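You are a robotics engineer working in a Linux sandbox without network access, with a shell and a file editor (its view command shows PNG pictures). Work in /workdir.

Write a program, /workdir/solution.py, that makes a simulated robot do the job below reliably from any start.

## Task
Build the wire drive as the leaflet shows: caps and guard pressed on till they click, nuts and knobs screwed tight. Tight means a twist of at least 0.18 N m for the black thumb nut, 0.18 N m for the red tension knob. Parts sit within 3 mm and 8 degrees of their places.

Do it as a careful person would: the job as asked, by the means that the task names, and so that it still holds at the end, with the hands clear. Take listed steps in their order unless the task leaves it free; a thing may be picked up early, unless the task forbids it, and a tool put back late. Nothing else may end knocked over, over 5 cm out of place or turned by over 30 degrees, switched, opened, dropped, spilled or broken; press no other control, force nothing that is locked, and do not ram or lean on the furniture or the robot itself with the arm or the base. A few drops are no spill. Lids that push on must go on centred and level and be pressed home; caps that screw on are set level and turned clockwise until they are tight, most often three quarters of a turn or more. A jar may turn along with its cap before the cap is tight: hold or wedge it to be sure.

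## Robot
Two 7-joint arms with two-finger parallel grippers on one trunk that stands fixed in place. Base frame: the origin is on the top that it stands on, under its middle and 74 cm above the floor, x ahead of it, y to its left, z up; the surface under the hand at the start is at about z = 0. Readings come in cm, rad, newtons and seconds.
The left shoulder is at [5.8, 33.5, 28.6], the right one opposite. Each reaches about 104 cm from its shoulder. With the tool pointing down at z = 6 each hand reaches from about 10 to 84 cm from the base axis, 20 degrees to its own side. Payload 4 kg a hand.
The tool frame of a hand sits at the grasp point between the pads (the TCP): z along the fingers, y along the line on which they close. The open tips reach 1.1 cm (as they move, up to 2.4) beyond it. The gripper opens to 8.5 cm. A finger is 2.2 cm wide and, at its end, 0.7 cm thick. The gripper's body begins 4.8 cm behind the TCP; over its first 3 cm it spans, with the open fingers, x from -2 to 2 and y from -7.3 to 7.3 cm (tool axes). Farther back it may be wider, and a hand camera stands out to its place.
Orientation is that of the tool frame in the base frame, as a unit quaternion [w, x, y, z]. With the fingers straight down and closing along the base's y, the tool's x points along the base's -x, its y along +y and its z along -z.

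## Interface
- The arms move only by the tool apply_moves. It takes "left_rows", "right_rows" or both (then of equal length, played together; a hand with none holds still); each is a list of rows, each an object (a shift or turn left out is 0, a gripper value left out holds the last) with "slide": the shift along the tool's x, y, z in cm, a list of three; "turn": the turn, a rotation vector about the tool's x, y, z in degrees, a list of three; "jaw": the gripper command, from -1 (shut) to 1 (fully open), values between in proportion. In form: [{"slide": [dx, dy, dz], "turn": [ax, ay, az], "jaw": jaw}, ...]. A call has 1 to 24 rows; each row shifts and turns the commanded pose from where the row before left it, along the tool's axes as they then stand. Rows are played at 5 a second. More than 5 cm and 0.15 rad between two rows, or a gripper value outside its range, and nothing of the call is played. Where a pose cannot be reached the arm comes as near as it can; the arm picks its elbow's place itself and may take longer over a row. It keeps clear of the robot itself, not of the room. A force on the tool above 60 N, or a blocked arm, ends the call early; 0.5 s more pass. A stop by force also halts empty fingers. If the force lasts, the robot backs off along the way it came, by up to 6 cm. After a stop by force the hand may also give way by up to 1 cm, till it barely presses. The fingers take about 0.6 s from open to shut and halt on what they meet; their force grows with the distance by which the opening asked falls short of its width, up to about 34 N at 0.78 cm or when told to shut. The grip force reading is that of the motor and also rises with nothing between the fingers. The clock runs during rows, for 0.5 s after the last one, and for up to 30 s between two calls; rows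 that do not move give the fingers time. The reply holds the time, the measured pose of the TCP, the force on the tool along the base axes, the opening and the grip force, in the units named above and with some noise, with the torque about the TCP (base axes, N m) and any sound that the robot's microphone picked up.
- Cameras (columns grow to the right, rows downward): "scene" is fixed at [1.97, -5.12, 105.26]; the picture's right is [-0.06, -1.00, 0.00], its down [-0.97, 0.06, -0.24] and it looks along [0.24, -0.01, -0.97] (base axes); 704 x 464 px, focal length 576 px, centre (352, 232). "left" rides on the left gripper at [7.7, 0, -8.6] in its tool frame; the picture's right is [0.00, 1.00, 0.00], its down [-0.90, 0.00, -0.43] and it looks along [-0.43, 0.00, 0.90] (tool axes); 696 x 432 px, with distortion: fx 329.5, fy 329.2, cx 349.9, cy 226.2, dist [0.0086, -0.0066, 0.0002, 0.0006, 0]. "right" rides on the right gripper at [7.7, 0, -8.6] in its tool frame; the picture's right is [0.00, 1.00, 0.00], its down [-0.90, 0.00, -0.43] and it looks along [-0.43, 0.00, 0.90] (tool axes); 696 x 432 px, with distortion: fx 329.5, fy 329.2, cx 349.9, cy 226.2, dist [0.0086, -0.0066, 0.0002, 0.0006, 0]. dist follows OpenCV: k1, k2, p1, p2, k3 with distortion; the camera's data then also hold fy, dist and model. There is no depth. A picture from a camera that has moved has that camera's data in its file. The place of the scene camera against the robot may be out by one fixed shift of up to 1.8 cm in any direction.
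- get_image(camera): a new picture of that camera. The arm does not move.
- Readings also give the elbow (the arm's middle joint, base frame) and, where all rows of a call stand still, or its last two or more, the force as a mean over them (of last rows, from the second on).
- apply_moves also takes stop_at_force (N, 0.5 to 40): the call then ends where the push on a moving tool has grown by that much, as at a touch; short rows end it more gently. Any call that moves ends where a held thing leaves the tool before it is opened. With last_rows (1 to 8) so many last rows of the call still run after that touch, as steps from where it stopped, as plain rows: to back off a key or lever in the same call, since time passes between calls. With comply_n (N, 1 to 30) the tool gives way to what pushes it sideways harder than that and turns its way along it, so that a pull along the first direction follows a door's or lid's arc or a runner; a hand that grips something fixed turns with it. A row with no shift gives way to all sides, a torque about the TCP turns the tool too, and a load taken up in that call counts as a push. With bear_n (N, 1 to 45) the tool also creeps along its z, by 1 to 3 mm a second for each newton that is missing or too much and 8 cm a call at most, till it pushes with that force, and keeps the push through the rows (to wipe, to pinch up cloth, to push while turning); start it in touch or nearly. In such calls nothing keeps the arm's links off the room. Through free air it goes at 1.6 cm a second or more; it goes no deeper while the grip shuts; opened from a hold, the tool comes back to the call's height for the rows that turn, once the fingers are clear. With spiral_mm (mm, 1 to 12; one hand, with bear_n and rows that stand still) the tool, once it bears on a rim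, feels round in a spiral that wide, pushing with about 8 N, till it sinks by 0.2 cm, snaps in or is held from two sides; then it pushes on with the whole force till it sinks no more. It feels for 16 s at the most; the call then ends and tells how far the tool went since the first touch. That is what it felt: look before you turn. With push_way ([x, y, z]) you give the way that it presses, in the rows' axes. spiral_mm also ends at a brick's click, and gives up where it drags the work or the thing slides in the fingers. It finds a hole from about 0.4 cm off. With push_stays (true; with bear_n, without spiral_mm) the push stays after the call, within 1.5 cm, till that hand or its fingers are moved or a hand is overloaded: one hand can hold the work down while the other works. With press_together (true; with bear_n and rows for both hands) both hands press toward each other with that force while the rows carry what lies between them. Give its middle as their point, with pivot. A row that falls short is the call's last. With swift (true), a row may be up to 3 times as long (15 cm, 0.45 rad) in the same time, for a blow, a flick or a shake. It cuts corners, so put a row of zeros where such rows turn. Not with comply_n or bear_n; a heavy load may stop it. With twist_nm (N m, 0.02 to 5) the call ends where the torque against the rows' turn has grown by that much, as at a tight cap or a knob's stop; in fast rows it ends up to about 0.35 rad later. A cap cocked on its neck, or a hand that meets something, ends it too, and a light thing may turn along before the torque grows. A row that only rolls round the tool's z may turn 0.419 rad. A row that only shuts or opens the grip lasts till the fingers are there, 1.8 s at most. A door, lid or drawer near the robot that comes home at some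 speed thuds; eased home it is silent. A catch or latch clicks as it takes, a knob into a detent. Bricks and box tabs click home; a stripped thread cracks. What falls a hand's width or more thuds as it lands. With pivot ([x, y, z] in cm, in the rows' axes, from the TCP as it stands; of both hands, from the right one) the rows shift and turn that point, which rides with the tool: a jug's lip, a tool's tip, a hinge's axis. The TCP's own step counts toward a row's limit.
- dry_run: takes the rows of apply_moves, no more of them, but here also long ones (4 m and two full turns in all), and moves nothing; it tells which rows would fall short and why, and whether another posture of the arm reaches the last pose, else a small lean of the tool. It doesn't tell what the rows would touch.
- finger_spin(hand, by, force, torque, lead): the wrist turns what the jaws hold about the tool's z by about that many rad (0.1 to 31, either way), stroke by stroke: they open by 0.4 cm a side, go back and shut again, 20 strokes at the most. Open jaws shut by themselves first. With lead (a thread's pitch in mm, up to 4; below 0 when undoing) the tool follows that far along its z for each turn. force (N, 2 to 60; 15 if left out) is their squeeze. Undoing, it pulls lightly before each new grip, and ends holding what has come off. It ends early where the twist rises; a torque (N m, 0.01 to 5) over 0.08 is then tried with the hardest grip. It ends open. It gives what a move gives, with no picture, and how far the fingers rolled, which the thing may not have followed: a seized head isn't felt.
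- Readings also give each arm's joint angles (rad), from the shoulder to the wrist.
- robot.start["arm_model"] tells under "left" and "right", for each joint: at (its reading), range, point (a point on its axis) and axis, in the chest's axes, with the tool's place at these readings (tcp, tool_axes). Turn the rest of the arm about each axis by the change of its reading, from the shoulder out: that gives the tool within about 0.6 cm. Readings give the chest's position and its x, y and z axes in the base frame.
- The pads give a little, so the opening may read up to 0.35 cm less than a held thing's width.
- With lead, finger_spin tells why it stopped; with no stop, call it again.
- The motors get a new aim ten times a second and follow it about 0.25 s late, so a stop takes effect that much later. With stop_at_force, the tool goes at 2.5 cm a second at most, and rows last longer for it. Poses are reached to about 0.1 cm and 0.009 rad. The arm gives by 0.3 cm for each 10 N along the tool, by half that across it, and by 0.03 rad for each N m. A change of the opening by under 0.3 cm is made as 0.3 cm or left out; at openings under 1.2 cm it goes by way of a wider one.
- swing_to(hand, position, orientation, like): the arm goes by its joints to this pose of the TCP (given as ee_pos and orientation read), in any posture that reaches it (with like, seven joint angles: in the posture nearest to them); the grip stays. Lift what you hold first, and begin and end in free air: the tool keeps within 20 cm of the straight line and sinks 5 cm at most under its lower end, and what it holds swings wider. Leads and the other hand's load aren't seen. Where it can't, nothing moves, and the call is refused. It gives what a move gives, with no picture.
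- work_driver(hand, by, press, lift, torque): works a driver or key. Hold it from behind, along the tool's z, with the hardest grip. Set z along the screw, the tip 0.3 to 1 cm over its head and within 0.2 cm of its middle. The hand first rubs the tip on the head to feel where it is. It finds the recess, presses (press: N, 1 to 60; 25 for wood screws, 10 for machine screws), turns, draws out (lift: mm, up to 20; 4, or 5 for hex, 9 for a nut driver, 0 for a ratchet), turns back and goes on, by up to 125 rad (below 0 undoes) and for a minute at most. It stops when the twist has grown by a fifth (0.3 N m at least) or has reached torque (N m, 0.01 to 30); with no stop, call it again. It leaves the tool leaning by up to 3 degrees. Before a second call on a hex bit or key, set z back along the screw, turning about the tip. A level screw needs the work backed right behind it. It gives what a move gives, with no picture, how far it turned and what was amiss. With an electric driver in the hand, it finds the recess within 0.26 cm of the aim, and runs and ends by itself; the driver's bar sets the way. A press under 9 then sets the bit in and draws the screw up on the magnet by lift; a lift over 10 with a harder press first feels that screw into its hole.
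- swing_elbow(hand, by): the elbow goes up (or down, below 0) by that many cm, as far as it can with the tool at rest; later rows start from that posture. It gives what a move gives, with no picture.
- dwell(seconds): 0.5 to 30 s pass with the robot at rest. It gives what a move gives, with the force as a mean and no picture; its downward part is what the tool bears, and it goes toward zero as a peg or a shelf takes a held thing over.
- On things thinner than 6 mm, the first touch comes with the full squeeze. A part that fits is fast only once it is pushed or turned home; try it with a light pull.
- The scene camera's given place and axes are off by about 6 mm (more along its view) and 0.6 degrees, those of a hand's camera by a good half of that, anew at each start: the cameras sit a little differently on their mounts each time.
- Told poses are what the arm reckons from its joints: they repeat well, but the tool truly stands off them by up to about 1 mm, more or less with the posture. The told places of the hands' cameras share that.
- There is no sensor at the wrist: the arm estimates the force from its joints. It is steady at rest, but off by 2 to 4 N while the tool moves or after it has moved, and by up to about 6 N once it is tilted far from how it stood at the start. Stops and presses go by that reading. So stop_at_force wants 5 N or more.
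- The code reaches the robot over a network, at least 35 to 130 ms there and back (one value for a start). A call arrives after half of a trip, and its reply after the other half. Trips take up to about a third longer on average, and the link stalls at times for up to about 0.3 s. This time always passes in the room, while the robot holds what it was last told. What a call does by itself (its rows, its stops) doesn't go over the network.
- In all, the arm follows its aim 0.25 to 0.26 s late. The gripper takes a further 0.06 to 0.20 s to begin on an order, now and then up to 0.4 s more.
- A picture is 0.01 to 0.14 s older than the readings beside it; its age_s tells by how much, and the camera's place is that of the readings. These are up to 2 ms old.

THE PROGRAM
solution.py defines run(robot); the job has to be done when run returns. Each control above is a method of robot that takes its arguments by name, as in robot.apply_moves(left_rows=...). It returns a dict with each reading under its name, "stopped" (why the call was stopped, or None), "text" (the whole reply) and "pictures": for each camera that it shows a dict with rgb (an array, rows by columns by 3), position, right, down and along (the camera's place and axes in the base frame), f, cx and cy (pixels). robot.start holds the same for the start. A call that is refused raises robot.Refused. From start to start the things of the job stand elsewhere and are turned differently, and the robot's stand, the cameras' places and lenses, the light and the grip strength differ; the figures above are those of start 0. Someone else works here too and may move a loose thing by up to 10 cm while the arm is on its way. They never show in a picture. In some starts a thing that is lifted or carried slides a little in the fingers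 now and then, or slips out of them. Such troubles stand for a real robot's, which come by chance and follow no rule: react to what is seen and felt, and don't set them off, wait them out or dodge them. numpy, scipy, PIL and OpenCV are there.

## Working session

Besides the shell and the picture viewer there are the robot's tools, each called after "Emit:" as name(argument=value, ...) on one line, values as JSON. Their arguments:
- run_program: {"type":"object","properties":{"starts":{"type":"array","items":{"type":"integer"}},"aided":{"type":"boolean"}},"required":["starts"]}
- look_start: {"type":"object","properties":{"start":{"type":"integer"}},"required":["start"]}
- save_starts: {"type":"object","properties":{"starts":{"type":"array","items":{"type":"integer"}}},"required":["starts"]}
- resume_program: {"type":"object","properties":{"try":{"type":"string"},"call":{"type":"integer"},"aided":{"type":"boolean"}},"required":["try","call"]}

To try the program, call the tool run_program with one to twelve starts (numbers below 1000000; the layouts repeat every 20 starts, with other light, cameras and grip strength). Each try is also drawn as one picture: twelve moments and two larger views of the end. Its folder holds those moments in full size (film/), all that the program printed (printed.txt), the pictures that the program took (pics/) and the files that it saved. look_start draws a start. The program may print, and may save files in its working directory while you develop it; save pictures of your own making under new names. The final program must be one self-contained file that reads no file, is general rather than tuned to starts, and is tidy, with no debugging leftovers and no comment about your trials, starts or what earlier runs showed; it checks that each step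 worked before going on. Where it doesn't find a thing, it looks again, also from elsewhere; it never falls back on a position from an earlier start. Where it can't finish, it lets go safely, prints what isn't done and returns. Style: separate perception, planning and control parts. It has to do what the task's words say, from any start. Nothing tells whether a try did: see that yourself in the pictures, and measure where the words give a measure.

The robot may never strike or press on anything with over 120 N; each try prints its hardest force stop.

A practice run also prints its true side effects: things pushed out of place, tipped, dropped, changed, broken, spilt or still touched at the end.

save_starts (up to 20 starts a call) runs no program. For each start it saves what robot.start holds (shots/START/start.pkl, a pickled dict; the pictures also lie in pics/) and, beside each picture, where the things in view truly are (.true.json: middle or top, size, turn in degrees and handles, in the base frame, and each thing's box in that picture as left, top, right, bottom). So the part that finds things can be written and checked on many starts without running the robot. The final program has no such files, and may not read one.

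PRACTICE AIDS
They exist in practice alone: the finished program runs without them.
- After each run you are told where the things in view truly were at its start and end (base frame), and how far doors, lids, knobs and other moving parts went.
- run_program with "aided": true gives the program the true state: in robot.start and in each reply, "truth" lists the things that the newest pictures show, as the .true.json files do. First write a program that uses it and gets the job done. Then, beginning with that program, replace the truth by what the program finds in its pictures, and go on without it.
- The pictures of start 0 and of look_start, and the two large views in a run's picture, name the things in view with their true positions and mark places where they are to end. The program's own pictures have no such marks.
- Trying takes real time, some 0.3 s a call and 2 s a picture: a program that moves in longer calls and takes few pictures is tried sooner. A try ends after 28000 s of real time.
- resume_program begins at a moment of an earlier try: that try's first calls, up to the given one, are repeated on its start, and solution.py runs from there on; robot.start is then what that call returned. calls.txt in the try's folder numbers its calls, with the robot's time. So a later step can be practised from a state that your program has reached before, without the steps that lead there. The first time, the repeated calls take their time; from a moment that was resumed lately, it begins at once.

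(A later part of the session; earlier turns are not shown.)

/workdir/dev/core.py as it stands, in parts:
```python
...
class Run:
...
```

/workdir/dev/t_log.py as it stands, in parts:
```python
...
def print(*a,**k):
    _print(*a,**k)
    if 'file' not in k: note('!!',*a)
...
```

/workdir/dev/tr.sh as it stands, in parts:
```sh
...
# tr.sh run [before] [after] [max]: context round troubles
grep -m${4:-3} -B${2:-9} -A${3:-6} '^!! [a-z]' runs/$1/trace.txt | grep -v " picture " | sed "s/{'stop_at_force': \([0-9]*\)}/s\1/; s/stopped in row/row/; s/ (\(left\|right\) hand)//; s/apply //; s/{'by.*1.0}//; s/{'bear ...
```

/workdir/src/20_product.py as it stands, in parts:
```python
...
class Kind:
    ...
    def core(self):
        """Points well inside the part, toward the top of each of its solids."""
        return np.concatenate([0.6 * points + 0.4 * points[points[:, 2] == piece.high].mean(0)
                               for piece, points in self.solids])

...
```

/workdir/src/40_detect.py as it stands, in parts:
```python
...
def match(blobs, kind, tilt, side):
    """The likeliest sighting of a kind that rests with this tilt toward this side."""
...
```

```bash
cd /workdir; f() { sed -n "/^== $2 /,/^== $(($2+1)) /p" runs/$1/trace.txt | sed "s/{'stop_at_force': \([0-9]*\)}/s\1/; s/stopped in row/row/; s/ (\(left\|right\) hand)//; s/apply //; s/{'by.*1.0}//; s/{'bear_n.*3}/SPIRAL/; s/TRUE-d/T/" | cut -c1-140 | head -$3; }; declare -f f > dev/f.sh; f 019_start4 12 24; f 019_start8 16 24; f 019_start10 17 50 | tail -36; grep -n "does not go" runs/019_start3/trace.txt; f 019_start3 4 34
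```

```text
== 12 gear guard cpu 17
  grip ('gear guard [ 43.88 -32.2    0.69] 0.80', 'right', 'direct', 'open 4.6', 'lean 0')
 #212 380s r 9  [ 43.89 -32.22   9.43] h0 w4.55 F [1.1, 0.0, 1.0] 
 #213 picture right
  seen gear guard [ 43.9  -32.33   0.69] 0.94 [ 0.02 -0.13  0.  ] T [-0.1   0.03  0.01] tilt 0
 #214 384s r 13 s8 [ 43.87 -32.28   2.91] h-0 w4.55 F [0.3, -0.4, -1.7] 
 #215 386s r 1  [ 43.83 -32.3    2.91] h-0 w2.88 F [1.1, -0.6, -3.2] 
- insert
 #216 390s r 17  [29.62 -5.85 11.32] h-0 w2.88 F [0.3, 0.0, 0.7] 
 #217 picture right
  held [ 0.01  0.03 -0.  ] [ 0.   -0.03  0.  ] 0.95 T [-0.1  -0.03 -0.  ] tilt 0
  housing [ 0.    0.01 -0.04] 0.06
 #218 390s r 1  [29.55 -5.89  9.44] h0 w2.88 F [1.0, 0.1, -0.2] 
 #219 392s r 3 s6 [29.59 -5.86  9.17] h0 w2.88 F [-1.3, -1.1, 2.8] 
    part at [-0.09 -2.    1.9 ]
 #220 398s r 3 SPIRAL [29.43 -6.1   9.17] h0 w2.88 F [1.9, -0.7, -0.7] row 3: it sank and bears again, or is held from two sides
    part at [ 0.14 -2.13  1.9 ]
 #221 399s r 1 s6 [29.4  -6.02  9.15] h0 w2.88 F [2.4, -1.2, 1.2] row 1: FORCE
    part at [ 0.06 -2.16  1.88]
 #222 407s r 3 SPIRAL [29.49 -5.89  9.15] h-0 w2.88 F [1.8, -1.8, -0.9] row 3: it sank and bears again, or is held from two sides
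    part at [-0.06 -2.09  1.88]
 #223 408s r 1 s6 [29.49 -5.87  9.14] h-0 w2.88 F [0.4, -1.6, 3.1] 
    part at [-0.08 -2.09  1.87]
 #224 415s r 3 SPIRAL [29.41 -6.24  9.21] h0 w2.88 F [1.7, 0.7, -2.3] row 3: it sank and bears again, or is held from two sides
== 16 black thumb nut cpu 18
  grip ('black thumb nut [24.22 42.42  1.5 ] 0.75', 'left', 'shift', 'open 4.1', 'lean -15')
 #286 708s l 19  [26.49 42.42 11.53] h-0 w4.11 F [1.9, -0.4, 0.5] 
 #287 picture left
  seen black thumb nut [24.24 42.39  1.5 ] 0.97 [ 0.01 -0.03  0.  ] T [  6.76 -39.79   6.8 ] tilt 0
 #288 712s l 16 s8 [24.76 42.43  3.95] h-0 w4.11 F [2.1, -1.4, 0.4] 
 #289 713s l 1  [24.75 42.43  3.94] h0 w2.52 F [1.7, -1.5, 0.3] 
- shift
 #290 719s l 24  [35.8  48.55  8.9 ] h117 w2.43 F [0.5, -0.8, -0.1] 
 #291 picture left
  held [ 0.01 -0.01 -0.  ] [-0.02  0.02  0.  ] 0.81 T [ -5.02 -45.48   1.84] tilt 0
 #292 720s l 2  [35.81 48.4   4.86] h117 w2.43 F [0.6, 0.4, 0.2] 
 #293 722s l 9 s5 [35.86 48.54  3.92] h117 w2.43 F [0.9, -0.7, 1.2] row 9: FORCE
    part at [-49.03   4.52  -4.38]
 #294 724s l 1  [35.88 48.46  3.91] h117 w3.93 F [1.0, -0.4, 0.6] 
 #295 725s l 2  [35.1  49.97 11.48] h117 w3.93 F [0.7, -0.5, -1.4] 
  grip ('black thumb nut [36.07 48.08  1.5 ] 1.00', 'left', 'direct', 'open 4.1', 'lean 0')
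 #296 728s l 15  [36.08 48.03 10.67] h26 w4.23 F [-0.8, -1.3, 1.3] 
 #297 picture left
  seen black thumb nut [35.96 48.12  1.5 ] 0.95 [-0.11  0.04  0.  ] T [ -4.96 -45.52   6.8 ] tilt 0
 #298 732s l 13 s8 [35.86 48.14  4.2 ] h26 w4.23 F [0.7, -0.9, 1.2] 
 #299 733s l 1  [35.85 48.14  4.21] h26 w2.43 F [0.6, -0.8, 1.3] 
- insert
 #300 738s l 24  [31.33  2.55 15.22] h3 w2.43 F [1.7, 1.7, -1.1] 
 #317 926s r 9 s5 [ 38.93 -26.6    3.31] h-80 w2.44 F [-0.4, -0.6, 1.1] row 9: FORCE
    part at [23.01  7.84 -3.68]
 #318 927s r 1  [ 38.93 -26.6    3.31] h-80 w3.93 F [-0.5, -0.5, 0.5] 
 #319 928s r 3  [ 39.37 -29.35  11.3 ] h-80 w3.93 F [-0.4, -1.5, 1.9] 
  grip ('red tension knob*79 [ 38.56 -38.65   1.1 ] 0.61', 'right', 'shift', 'open 4.1', 'lean 5')
 #320 932s r 16  [ 36.6  -39.23  10.35] h19 w3.93 F [-1.1, -0.9, 1.3] 
 #321 picture right
  seen red tension knob*79 [ 38.58 -38.68   1.1 ] 0.85 [ 0.03 -0.04 -0.  ] T [ 0.02 -0.02  0.  ] tilt 79
 #322 936s r 14 s8 [ 37.11 -39.14   3.56] h17 w3.93 F [-0.6, -1.7, 1.8] 
 #323 937s r 1  [ 37.22 -39.14   3.56] h17 w2.52 F [-0.9, -1.7, 1.7] 
- shift
 #324 940s r 15  [ 38.52 -46.31   8.61] h70 w2.52 F [-0.4, 0.1, 0.2] 
 #325 picture right
  held [-0.01 -0.05  0.  ] [ 0.   -0.02 -0.  ] 0.75 T [ 0.05 -0.06  0.05] tilt 79
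 #326 941s r 2  [ 38.62 -46.39   4.6 ] h69 w2.52 F [1.2, -0.5, 2.2] 
 #327 944s r 9 s5 [ 38.63 -46.39   3.51] h70 w2.52 F [-0.9, -0.5, 3.0] row 9: FORCE
    part at [37.07  8.23 -3.76]
 #328 945s r 1  [ 38.64 -46.39   3.51] h70 w4.00 F [-0.6, -0.4, 2.4] 
 #329 946s r 2  [ 38.46 -46.89  10.45] h70 w4.00 F [1.1, -0.5, -0.4] 
  grip ('red tension knob*79 [ 39.01 -27.     1.1 ] 1.00', 'right', 'shift', 'open 4.1', 'lean 40')
 #330 952s r 23  [ 37.85 -20.25  11.02] h-80 w4.00 F [-0.6, 0.8, -0.3] 
 #331 picture right
  seen red tension knob*79 [ 39.06 -26.93   1.1 ] 0.86 [ 0.04  0.07 -0.  ] T [ -0.46 -17.87   0.  ] tilt 79
 #332 957s r 19 s8 [ 38.64 -24.36   2.9 ] h-80 w4.00 F [1.6, 0.3, 1.0] 
 #333 958s r 1  [ 38.64 -24.37   2.88] h-80 w2.44 F [1.5, 0.3, 0.9] 
- shift
 #334 962s r 19  [ 39.37 -28.24   9.94] h-80 w2.44 F [-1.2, -0.9, 1.1] 
 #335 picture right
  held [0.1  0.06 0.  ] [-0.02  0.03  0.  ] 0.71 T [ -0.45 -17.7   -5.89] tilt 79
 #336 963s r 2  [ 39.35 -28.19   6.03] h-80 w2.44 F [-0.3, -0.5, 0.2] 
 #337 966s r 9 s5 [ 39.37 -28.09   5.09] h-80 w2.44 F [0.2, -1.8, 1.3] row 9: FORCE
    part at [20.93  7.54 -4.36]
 #338 967s r 1  [ 39.37 -28.09   5.08] h-80 w3.93 F [0.3, -1.7, 0.8] 
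 #339 969s r 3  [ 40.21 -32.2   13.19] h-80 w3.93 F [-1.6, -1.4, 1.2] 
  grip ('red tension knob [ 39.07 -26.94   2.09] 1.00', 'right', 'direct', 'open 4.1', 'lean 0')
 #340 973s r 16  [ 39.03 -26.92  12.  ] h16 w4.20 F [1.2, -1.2, 1.0] 
236:!! large gear: the part does not go onto its seat
320:!! large gear: the part does not go onto its seat
== 4 large gear cpu 11
  grip ('large gear [28.15  9.54  0.56] 0.82', 'left', 'direct', 'open 6.0', 'lean 0')
 #91 170s l 9  [28.19  9.63  9.13] h-45 w5.97 F [0.8, 0.8, 1.5] 
 #92 picture left
  seen large gear [28.14  9.55  0.56] 0.76 [-0.    0.02 -0.  ] T [0.06 0.05 0.04] tilt 0
 #93 174s l 14 s8 [28.17  9.6   2.53] h-45 w5.97 F [0.1, 0.6, -0.4] 
 #94 175s l 1  [28.17  9.6   2.54] h-45 w4.29 F [-0.2, 0.5, -0.2] 
- insert
 #95 178s l 12  [31.03 -2.43 11.01] h-90 w4.29 F [-0.1, 0.2, -1.6] 
 #96 picture left
  held [0.03 0.03 0.  ] [-0.    0.02  0.  ] 0.64 T [0.   0.09 0.07] tilt 0
  housing [-0.    0.03  0.  ] -0.01
 #97 179s l 1  [31.03 -2.35 10.55] h-90 w4.29 F [1.0, 0.1, 0.5] 
 #98 184s l 20 s6 [30.96 -2.41  6.93] h-90 w4.29 F [0.3, -0.2, 1.1] row 20: FORCE
    part at [-3.59 -0.65 -0.04]
 #99 185s l 1  [30.96 -2.4   6.92] h-90 w4.83 F [0.6, -0.3, 0.6] 
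 #100 186s l 2  [31.   -2.42 11.99] h-90 w4.83 F [-0.7, 1.2, 0.0] 
 #101 picture left
  housing [-0.01 -0.02  0.  ] -0.00
  onseat [-0.01  0.02  0.13] tilt 0.6 0.61 T [ 0.    0.14 -0.11] tilt 0
== 5 large gear cpu 12
```

```bash
cd /workdir; . dev/f.sh; f 019_start3 5 38 | tail -32; echo; f 019_start4 12 52 | tail -26; echo;  f 019_start8 16 40 | tail -16; echo; f 019_start10 17 78 | tail -26
```

```text
 #105 195s l 1  [44.17 14.18  2.53] h-30 w4.37 F [-2.1, -0.7, 1.3] 
- insert
 #106 199s l 16  [30.91 -9.79 11.07] h-90 w4.37 F [-0.5, 1.4, 0.5] 
 #107 picture left
  held [ 0.37  0.03 -0.5 ] [ 0.3  -0.78  0.  ] 0.71 T [ 0.04  0.37 -0.4 ] tilt 0
  housing [ 0.01  0.02 -0.01] -0.07
 #108 200s l 1  [31.   -9.38 10.07] h-90 w4.37 F [0.6, -0.6, 0.0] 
 #109 201s l 20 s6 [31.04 -9.41  9.26] h-90 w4.37 F [-0.8, 0.5, 1.1] row 6: FORCE
    part at [ 3.68 -0.58  2.82]
 #110 203s l 16 s6 [31.04 -9.41  9.26] h-90 w4.37 F [-1.0, 0.7, 1.2] row 3: FORCE
    part at [ 3.68 -0.58  2.82]
 #111 208s l 3 SPIRAL [31.04 -9.69  6.95] h-90 w4.37 F [-0.1, 1.0, 1.5] row 3: it sank and bears again, or is held from two sides
    part at [ 3.94 -0.6   0.51]
 #112 210s l 5 s6 [31.03 -9.68  6.95] h-90 w4.37 F [-0.3, 1.2, 1.3] row 3: FORCE
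    part at [ 3.93 -0.6   0.51]
 #113 217s l 3 SPIRAL [30.96 -9.72  6.92] h-90 w4.37 F [0.1, 1.6, 1.5] row 3: it sank and bears again, or is held from two sides
    part at [ 3.97 -0.65  0.48]
 #114 218s l 5 s6 [30.95 -9.71  6.92] h-90 w4.37 F [0.4, 1.6, 1.3] row 4: FORCE
    part at [ 3.96 -0.66  0.48]
 #115 228s l 3 SPIRAL [30.95 -9.68  6.91] h-89 w4.37 F [0.2, -0.3, -0.5] row 3: it sank and bears again, or is held from two sides
    part at [ 3.93 -0.64  0.47]
 #116 229s l 5 s6 [30.96 -9.68  6.91] h-89 w4.37 F [0.0, 0.0, -0.2] row 4: FORCE
    part at [ 3.93 -0.63  0.47]
 #117 240s l 3 SPIRAL [30.97 -9.53  6.87] h-89 w4.29 F [-0.5, -0.4, 0.5] row 3: it sank and bears again, or is held from two sides
    part at [ 3.79 -0.63  0.43]
 #118 241s l 2  [30.96 -9.53 10.51] h-89 w4.29 F [0.6, 0.4, -1.4] 
 #119 picture left
  held [ 0.1  -0.04  0.  ] [-0.01 -0.   -0.  ] 0.65 T [ 0.02  0.42 -0.44] tilt 0
  housing [ 0.03  0.01 -0.02] 0.04
 #120 242s l 1  [31.01 -9.29 10.05] h-90 w4.29 F [-0.5, -1.5, -1.3] 
 #121 244s l 20 s6 [31.03 -9.33  9.22] h-90 w4.29 F [0.3, -0.7, 1.7] row 6: FORCE
    part at [ 3.69 -0.58  2.8 ]

    part at [ 0.14 -2.12  1.88]
 #226 424s r 3 SPIRAL [29.18 -6.11  9.18] h1 w2.88 F [0.4, -1.1, 0.2] row 3: it sank and bears again, or is held from two sides
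    part at [ 0.11 -2.37  1.91]
 #227 425s r 2 s6 [29.18 -6.03  9.12] h1 w2.88 F [1.1, 0.3, 3.2] 
    part at [ 0.03 -2.36  1.85]
 #228 434s r 3 SPIRAL [29.03 -5.91  9.11] h2 w2.88 F [0.8, 0.6, 0.3] row 3: it sank and bears again, or is held from two sides
    part at [-0.06 -2.51  1.84]
 #229 434s r 1  [29.04 -5.96 11.36] h2 w2.88 F [0.2, 0.9, -2.0] 
 #230 picture right
  held [ 0.    0.01 -0.12] [-0.   10.57  0.  ] 1.00 T [-0.06 -0.03 -0.06] tilt 12
  housing [-0.02  0.    0.02] -0.07
 #231 436s r 2  [29.87 -5.89  9.34] h-0 w2.88 F [1.4, 0.0, 0.6] 
 #232 437s r 3 s6 [29.98 -5.87  9.31] h-0 w2.88 F [2.3, -0.4, -0.4] row 3: FORCE
    part at [-0.07 -1.98  2.15]
 #233 448s r 3 SPIRAL [29.51 -6.63  9.29] h-1 w2.88 F [4.1, 0.8, 4.7] 
    part at [ 0.72 -2.44  2.13]
 #234 450s r 3 s6 [29.48 -6.68  9.29] h-1 w2.88 F [3.7, 1.6, 1.6] row 3: FORCE
    part at [ 0.77 -2.46  2.13]
 #235 467s r 3 SPIRAL [29.58 -6.48  9.27] h-4 w2.88 F [0.9, -1.3, 5.4] 
    part at [ 0.57 -2.38  2.11]
 #236 468s r 3 s6 [29.58 -6.51  9.28] h-4 w2.88 F [0.1, -0.1, 2.0] row 3: FORCE
    part at [ 0.61 -2.38  2.12]
 #237 482s r 3 SPIRAL [28.71 -5.85  9.08] h-4 w2.88 F [1.0, -3.0, 2.7] 
    part at [-0.05 -3.25  1.92]
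 #238 484s r 2 s6 [28.66 -5.8   9.07] h-4 w2.88 F [0.6, -0.3, 0.2] row 2: FORCE
    part at [-0.12 -3.3   1.91]

 #301 740s l 5  [30.65 -4.57 12.65] h-0 w2.43 F [0.3, -0.1, 1.4] 
 #302 picture left
  held [0.24 0.01 0.  ] [ 0.01 -0.02  0.  ] 0.80 T [ 0.02  7.17 -1.64] tilt 0
  housing [ 0.02 -0.03  0.07] 0.01
 #303 741s l 1  [30.58 -4.62 12.22] h-0 w2.43 F [0.9, -1.0, 1.3] 
 #304 742s l 5 s6 [30.58 -4.61 12.23] h-0 w2.43 F [0.7, -1.0, 1.2] row 3: FORCE
    part at [ 3.62 -0.71  3.58]
 #305 750s l 3 SPIRAL [30.84 -4.58 11.93] h0 w2.43 F [0.2, -0.9, 0.9] row 3: it sank and bears again, or is held from two sides
    part at [ 3.59 -0.47  3.28]
 #306 751s l 3 s6 [30.83 -4.58 11.93] h0 w2.43 F [0.0, -0.9, 1.2] row 3: FORCE
    part at [ 3.59 -0.48  3.28]
 #307 768s l 3 SPIRAL [30.84 -4.57 11.9 ] h-3 w2.43 F [-8.4, -8.9, 7.2] 
    part at [ 3.59 -0.48  3.25]
 #308 770s l 3 s6 [30.84 -4.57 11.9 ] h-3 w2.43 F [-0.6, -1.7, 1.1] row 3: FORCE
    part at [ 3.59 -0.49  3.25]
 #309 787s l 3 SPIRAL [30.84 -4.53 11.88] h-6 w2.43 F [-6.5, -10.9, 5.5] 

 #342 977s r 14 s8 [ 38.93 -26.96   5.3 ] h16 w4.20 F [-0.4, -1.3, 1.2] 
 #343 978s r 1  [ 39.02 -26.96   5.35] h16 w2.48 F [-1.5, -1.1, 1.1] 
- insert
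 #344 982s r 19  [34.57  0.21 13.81] h80 w2.48 F [0.8, 0.1, 1.4] 
 #345 picture right
  held [ 0.45 -0.08 -0.45] [-0.02 -4.85 -0.  ] 0.66 T [  4.   -45.52  -9.9 ] tilt 79
  housing [-0.01  0.04  0.01] -0.04
 #346 983s r 1  [34.66 -0.39 11.66] h80 w2.48 F [-1.1, 0.2, 2.4] 
 #347 984s r 5 s6 [34.68 -0.35 11.62] h80 w2.48 F [-1.3, 1.4, 1.9] row 3: FORCE
    part at [-6.37  3.16  2.35]
 #348 1002s r 3 SPIRAL [34.67 -0.04 11.56] h79 w2.44 F [0.3, -11.9, 7.8] 
    part at [-6.6   3.15  2.28]
 #349 1003s r 5 s6 [34.67 -0.04 11.56] h79 w2.44 F [-1.0, -1.5, 1.2] row 3: FORCE
    part at [-6.6   3.15  2.28]
 #350 1020s r 3 SPIRAL [34.65 -0.04 11.54] h77 w2.44 F [1.4, -1.9, 1.1] 
    part at [-6.61  3.2   2.26]
 #351 1021s r 5 s6 [34.64 -0.04 11.54] h76 w2.44 F [1.9, -0.2, 1.3] row 3: FORCE
    part at [-6.62  3.2   2.27]
 #352 1038s r 3 SPIRAL [34.6  -0.04 11.51] h77 w2.44 F [2.9, 1.4, 2.1] 
    part at [-6.73  3.14  2.25]
 #353 1040s r 5 s6 [34.59 -0.03 11.51] h77 w2.44 F [3.2, 0.5, 1.5] row 3: FORCE
    part at [-6.73  3.13  2.25]
 #354 1057s r 3 SPIRAL [34.59  0.02 11.5 ] h78 w2.44 F [6.5, -1.0, 8.6] 
    part at [-6.65  3.12  2.22]
 #355 1058s r 5 s6 [34.59  0.02 11.5 ] h78 w2.44 F [0.9, -0.5, 2.0] row 3: FORCE
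    part at [-6.65  3.12  2.22]
```

```bash
cd /workdir; cat > dev/w4.py <<'EOF'
exec(open('/workdir/dev/core.py').read())
import re
for d in sorted(glob.glob('runs/01[89]_*')):
    R=Run(os.path.basename(d)+('' )) if False else None
    name=''; last=None
    for l in open(d+'/trace.txt'):
        if l.startswith('=='): name=l.split('cpu')[0][3:]
        if 'picture' in l: n=l.split()[0]
        m=re.match(r'  held \[(.*?)\] \[(.*?)\] (\S+) (?:TRUE-d \[(.*?)\] tilt (\S+))?',l)
        if m:
            c=np.array(m[1].split(),float); r=np.array(m[2].split(),float); t=np.array(m[4].split(),float) if m[4] else np.full(3,99)
            if abs(c[0])>.15 or abs(c[2])>.03 or abs(r).max()>1.5 or .16<abs(t).max()<1.2: print(d[-7:],n,name,c,r,m[3],t if abs(t).max()<2 else '',m[5])
EOF
python3 dev/w4.py; grep -h -A12 "== 12" runs/019*/trace.txt | grep "part at"|head -0; for d in runs/019*; do sed -n '/== 12/,/== 13/p' $d/trace.txt | grep -m1 -B1 "part at . *-\?0\.[0-9]* *-[12]\." | tr '\n' ' ' | cut -c1-170; echo; done
```

```text
_start1 #67 1 white wire guide  [-0.2  -0.    0.14] [-0.05 -0.98 -0.35] 0.98 [0.01 0.22 0.14] 0
_start1 #90 2 green wire guide  [-0.12 -0.03  0.1 ] [-0.   -0.65  0.32] 1.00 [-0.    0.07  0.04] 0
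_start1 #114 3 small gear  [-0.03  0.09 -0.05] [-0.06 -2.49 -0.  ] 0.83 [ 0.03  0.04 -0.01] 0
_start0 #63 2 green wire guide  [-0.12 -0.    0.1 ] [ 0.09 -0.99 -0.15] 1.00 [0.04 0.15 0.09] 0
_start0 #74 2 green wire guide  [0.17 0.   0.  ] [ 0.    0.04 -0.49] 0.97 [ 0.11  0.19 -0.19] 0
_start0 #96 4 large gear  [ 0.12  0.02 -0.12] [ 0.1  -3.71  0.  ] 0.74 [ 0.01  0.09 -0.1 ] 0
_start0 #122 6 pressure arm  [ 0.06 -0.07  0.  ] [-0.    0.03 -4.27] 0.96 [0.05 0.   0.08] 0
start10 #133 6 pressure arm  [ 0.06 -0.02 -0.  ] [-0.   -0.03 -3.61] 0.92 [ 0.08 -0.02  0.04] 0
start10 #345 17 red tension knob  [ 0.45 -0.08 -0.45] [-0.02 -4.85 -0.  ] 0.66  79
start10 #372 17 red tension knob  [ 0.24 -0.05  0.  ] [ 0.03 -0.02 -0.  ] 0.58  79
start10 #385 17 red tension knob  [0.06 0.01 0.06] [ 0.24 -2.81  0.  ] 0.66  79
start10 #406 18 red tension knob  [-0.07  0.04  0.12] [-1.47  0.12  0.  ] 0.77 [0.09 0.07 0.05] 3
_start2 #65 3 small gear  [-0.04  0.06 -0.11] [-0.11 -2.93 -0.  ] 0.79 [ 0.01  0.1  -0.07] 0
_start2 #154 9 grooved feed roll  [-0.23  0.06  0.22] [-0.39 -1.06  0.  ] 0.98 [-0.22  0.17  0.16] 1
_start2 #188 11 pressure roll  [ 0.    0.09 -0.  ] [ 0.   -0.02 -0.  ] 0.94 [0.01 0.18 0.05] 0
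_start2 #199 12 gear guard  [-0.05  0.08 -0.  ] [-0.04 -0.03  0.  ] 0.94 [0.03 0.17 0.12] 1
_start2 #314 17 red tension knob  [-0.08  0.18  0.  ] [ 0.01 -0.01 -0.  ] 0.57 [-0.19  0.07 -0.  ] 1
_start3 #30 0 blue wire guide  [-0.1   0.03  0.  ] [ 0.   -0.02  1.4 ] 0.98 [ 0.    0.19 -0.02] 1
_start3 #52 1 white wire guide  [-0.12  0.06  0.05] [ 0.01 -0.86  0.14] 0.98 [-0.01  0.23  0.04] 0
_start3 #85 3 small gear  [-0.01  0.09 -0.12] [ 0.03 -2.88  0.  ] 0.83 [ 0.01  0.05 -0.09] 1
_start3 #107 5 large gear  [ 0.37  0.03 -0.5 ] [ 0.3  -0.78  0.  ] 0.71 [ 0.04  0.37 -0.4 ] 0
_start3 #119 5 large gear  [ 0.1  -0.04  0.  ] [-0.01 -0.   -0.  ] 0.65 [ 0.02  0.42 -0.44] 0
_start3 #131 5 large gear  [ 0.01  0.02 -0.  ] [ 0.   -0.01 -0.  ] 0.70 [ 0.07  0.33 -0.4 ] 1
_start3 #152 5 large gear  [ 0.22  0.03 -0.33] [-0.03 -2.05 -0.  ] 0.77 [ 0.06  0.27 -0.3 ] 0
_start3 #164 5 large gear  [ 0.01 -0.01 -0.  ] [-0.   -0.02 -0.  ] 0.65 [ 0.1   0.34 -0.26] 0
_start3 #176 5 large gear  [ 0.02  0.01 -0.  ] [ 0.   -0.03  0.  ] 0.67 [ 0.08  0.3  -0.31] 0
_start3 #402 17 red tension knob  [-0.18 -0.03 -0.  ] [-0.    0.01 -0.  ] 0.53  79
_start3 #436 18 red tension knob  [-0.21 -0.02  0.33] [ 0.14  0.94 -0.  ] 0.64 [-0.04  0.25  0.39] 0
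_start4 #53 2 green wire guide  [-0.04 -0.07  0.  ] [ 0.   -0.01 -2.1 ] 0.86 [-0.14  0.   -0.04] 0
_start4 #173 9 grooved feed roll  [-0.13 -0.06  0.  ] [ 0.01 -0.03 -0.  ] 0.71 [-0.18 -0.04  0.03] 0
_start4 #230 12 gear guard  [ 0.    0.01 -0.12] [-0.   10.57  0.  ] 1.00 [-0.06 -0.03 -0.06] 12
_start4 #385 18 red tension knob  [-0.06 -0.01  0.21] [-0.25  1.25  0.  ] 0.92  0
_start5 #30 0 blue wire guide  [-0.03  0.08  0.  ] [ 0.01 -0.04 -1.32] 0.92 [ 0.17 -0.1   0.05] 0
_start5 #52 2 green wire guide  [-0.02  0.06  0.  ] [ 0.02 -0.04  0.25] 0.87 [ 0.17 -0.05  0.01] 1
_start5 #75 3 small gear  [-0.04 -0.04 -0.06] [-0.14 -2.89 -0.  ] 0.82 [ 0.07 -0.05  0.03] 0
_start5 #98 5 large gear  [-0.03  0.09 -0.  ] [-0.01  0.01  0.  ] 0.57 [ 0.18 -0.09  0.08] 1
_start6 #52 2 green wire guide  [-0.09 -0.11  0.  ] [-0.03 -0.04  2.07] 0.96 [-0.11 -0.19  0.04] 0
_start6 #63 3 small gear  [ 0.06 -0.16 -0.  ] [-0.01 -0.01 -0.  ] 0.63 [-0.06 -0.19  0.03] 0
_start6 #86 5 large gear  [-0.13 -0.14 -0.  ] [-0.02 -0.03  0.  ] 0.69 [ 0.19 -0.06  0.01] 0
_start6 #164 8 grooved feed roll  [-0.02 -0.13  0.  ] [0.02 0.01 0.  ] 0.80 [-0.12 -0.24  0.07] 0
_start7 #62 2 green wire guide  [-0.13  0.02  0.  ] [ 0.01 -0.04 -0.18] 0.88 [-0.01 -0.24  0.03] 0
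_start7 #96 4 large gear  [-0.05  0.04  0.  ] [-0.01  0.01  0.  ] 0.62 [-0.   -0.23  0.06] 0
_start7 #108 5 large gear  [ 0.02  0.07 -0.13] [ 0.02 -4.05  0.  ] 0.75 [-0.04 -0.13 -0.04] 0
_start7 #155 8 grooved feed roll  [ 0.   -0.03  0.01] [ 0.02  0.02 -0.  ] 0.66 [-0.05 -0.19  0.05] 0
_start7 #166 9 grooved feed roll  [0.01 0.09 0.  ] [-0.   -0.01 -0.  ] 0.75 [-0.05 -0.25  0.04] 0
_start7 #280 16 black thumb nut  [-0.   -0.02  0.  ] [-0.01  0.02 -0.  ] 0.87 [-0.04 -0.18  0.  ] 0
_start7 #351 18 red tension knob  [-0.11  0.08  0.3 ] [ 0.98 -0.3   0.  ] 0.68  0
_start8 #41 1 white wire guide  [0.05 0.09 0.07] [-0.2  -1.16  0.26] 1.00 [ 0.13 -0.08 -0.09] 0
_start8 #211 11 pressure roll  [-0.01 -0.04  0.35] [-0.03 -0.63 -0.  ] 0.90 [0.12 0.02 0.1 ] 0
_start8 #302 16 black thumb nut  [0.24 0.01 0.  ] [ 0.01 -0.02  0.  ] 0.80  0
_start9 #98 3 small gear  [-0.02  0.09 -0.11] [-0.1 -3.  -0. ] 0.81 [ 0.06  0.09 -0.  ] 0
_start9 #143 7 pressure arm  [0.07 0.1  0.08] [ 1.09  1.3  -0.65] 0.87 [ 0.12 -0.04  0.17] 0
_start9 #327 17 red tension knob  [-0.2  0.  -0. ] [-0.    0.01 -0.  ] 0.56 [-0.05  0.11  0.09] 1
 #224 427s apply r 3 {'stop_at_force': 6} [29.47 -6.03  9.16] h-0 w2.93 F [2.6, -1.1, 1.7]      part at [ 0.03 -2.06  1.87] 

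 #223 401s apply r 3 {'stop_at_force': 6} [29.62 -6.02  9.17] h-0 w2.96 F [-0.1, 1.0, 2.3]      part at [ 0.05 -2.03  1.73] 

 #201 385s apply r 3 {'stop_at_force': 6} [29.57  3.99  9.25] h-0 w2.96 F [-0.8, 0.2, 0.7]      part at [-0.06 -2.07  1.72] 

 #324 713s apply r 3 {'stop_at_force': 6} [29.61 -5.98  9.15] h-0 w3.00 F [-1.6, -2.7, 0.3]      part at [-0.01 -2.01  1.79] 

 #219 392s apply r 3 {'stop_at_force': 6} [29.59 -5.86  9.17] h0 w2.88 F [-1.3, -1.1, 2.8]      part at [-0.09 -2.    1.9 ] 



 #222 422s apply r 3 {'stop_at_force': 6} [29.61 -5.98  9.23] h0 w2.92 F [-0.7, 0.4, 1.7]      part at [ 0.01 -2.    1.74] 

 #234 433s apply r 3 {'stop_at_force': 6} [29.47 -1.02  9.25] h0 w2.97 F [-0.4, -1.4, 0.4]      part at [ 0.04 -2.01  1.71] 

 #234 434s apply r 3 {'stop_at_force': 6} [ 29.68 -11.03   9.29] h0 w2.96 F [-0.6, 0.1, 1.2]      part at [ 0.06 -2.02  1.75] 
```

```bash
cd /workdir && ls && wc -l src/*
```

```text
dev
pics
runs
shots
solution.py
src
start0
view
   15 src/00_head.py
  251 src/10_geometry.py
  179 src/20_product.py
   31 src/25_gripper.py
  141 src/30_edges.py
  143 src/35_fit.py
  239 src/40_detect.py
   54 src/45_bench.py
   69 src/50_reach.py
  249 src/55_grips.py
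  169 src/60_hand.py
  334 src/70_build.py
 1874 total
```

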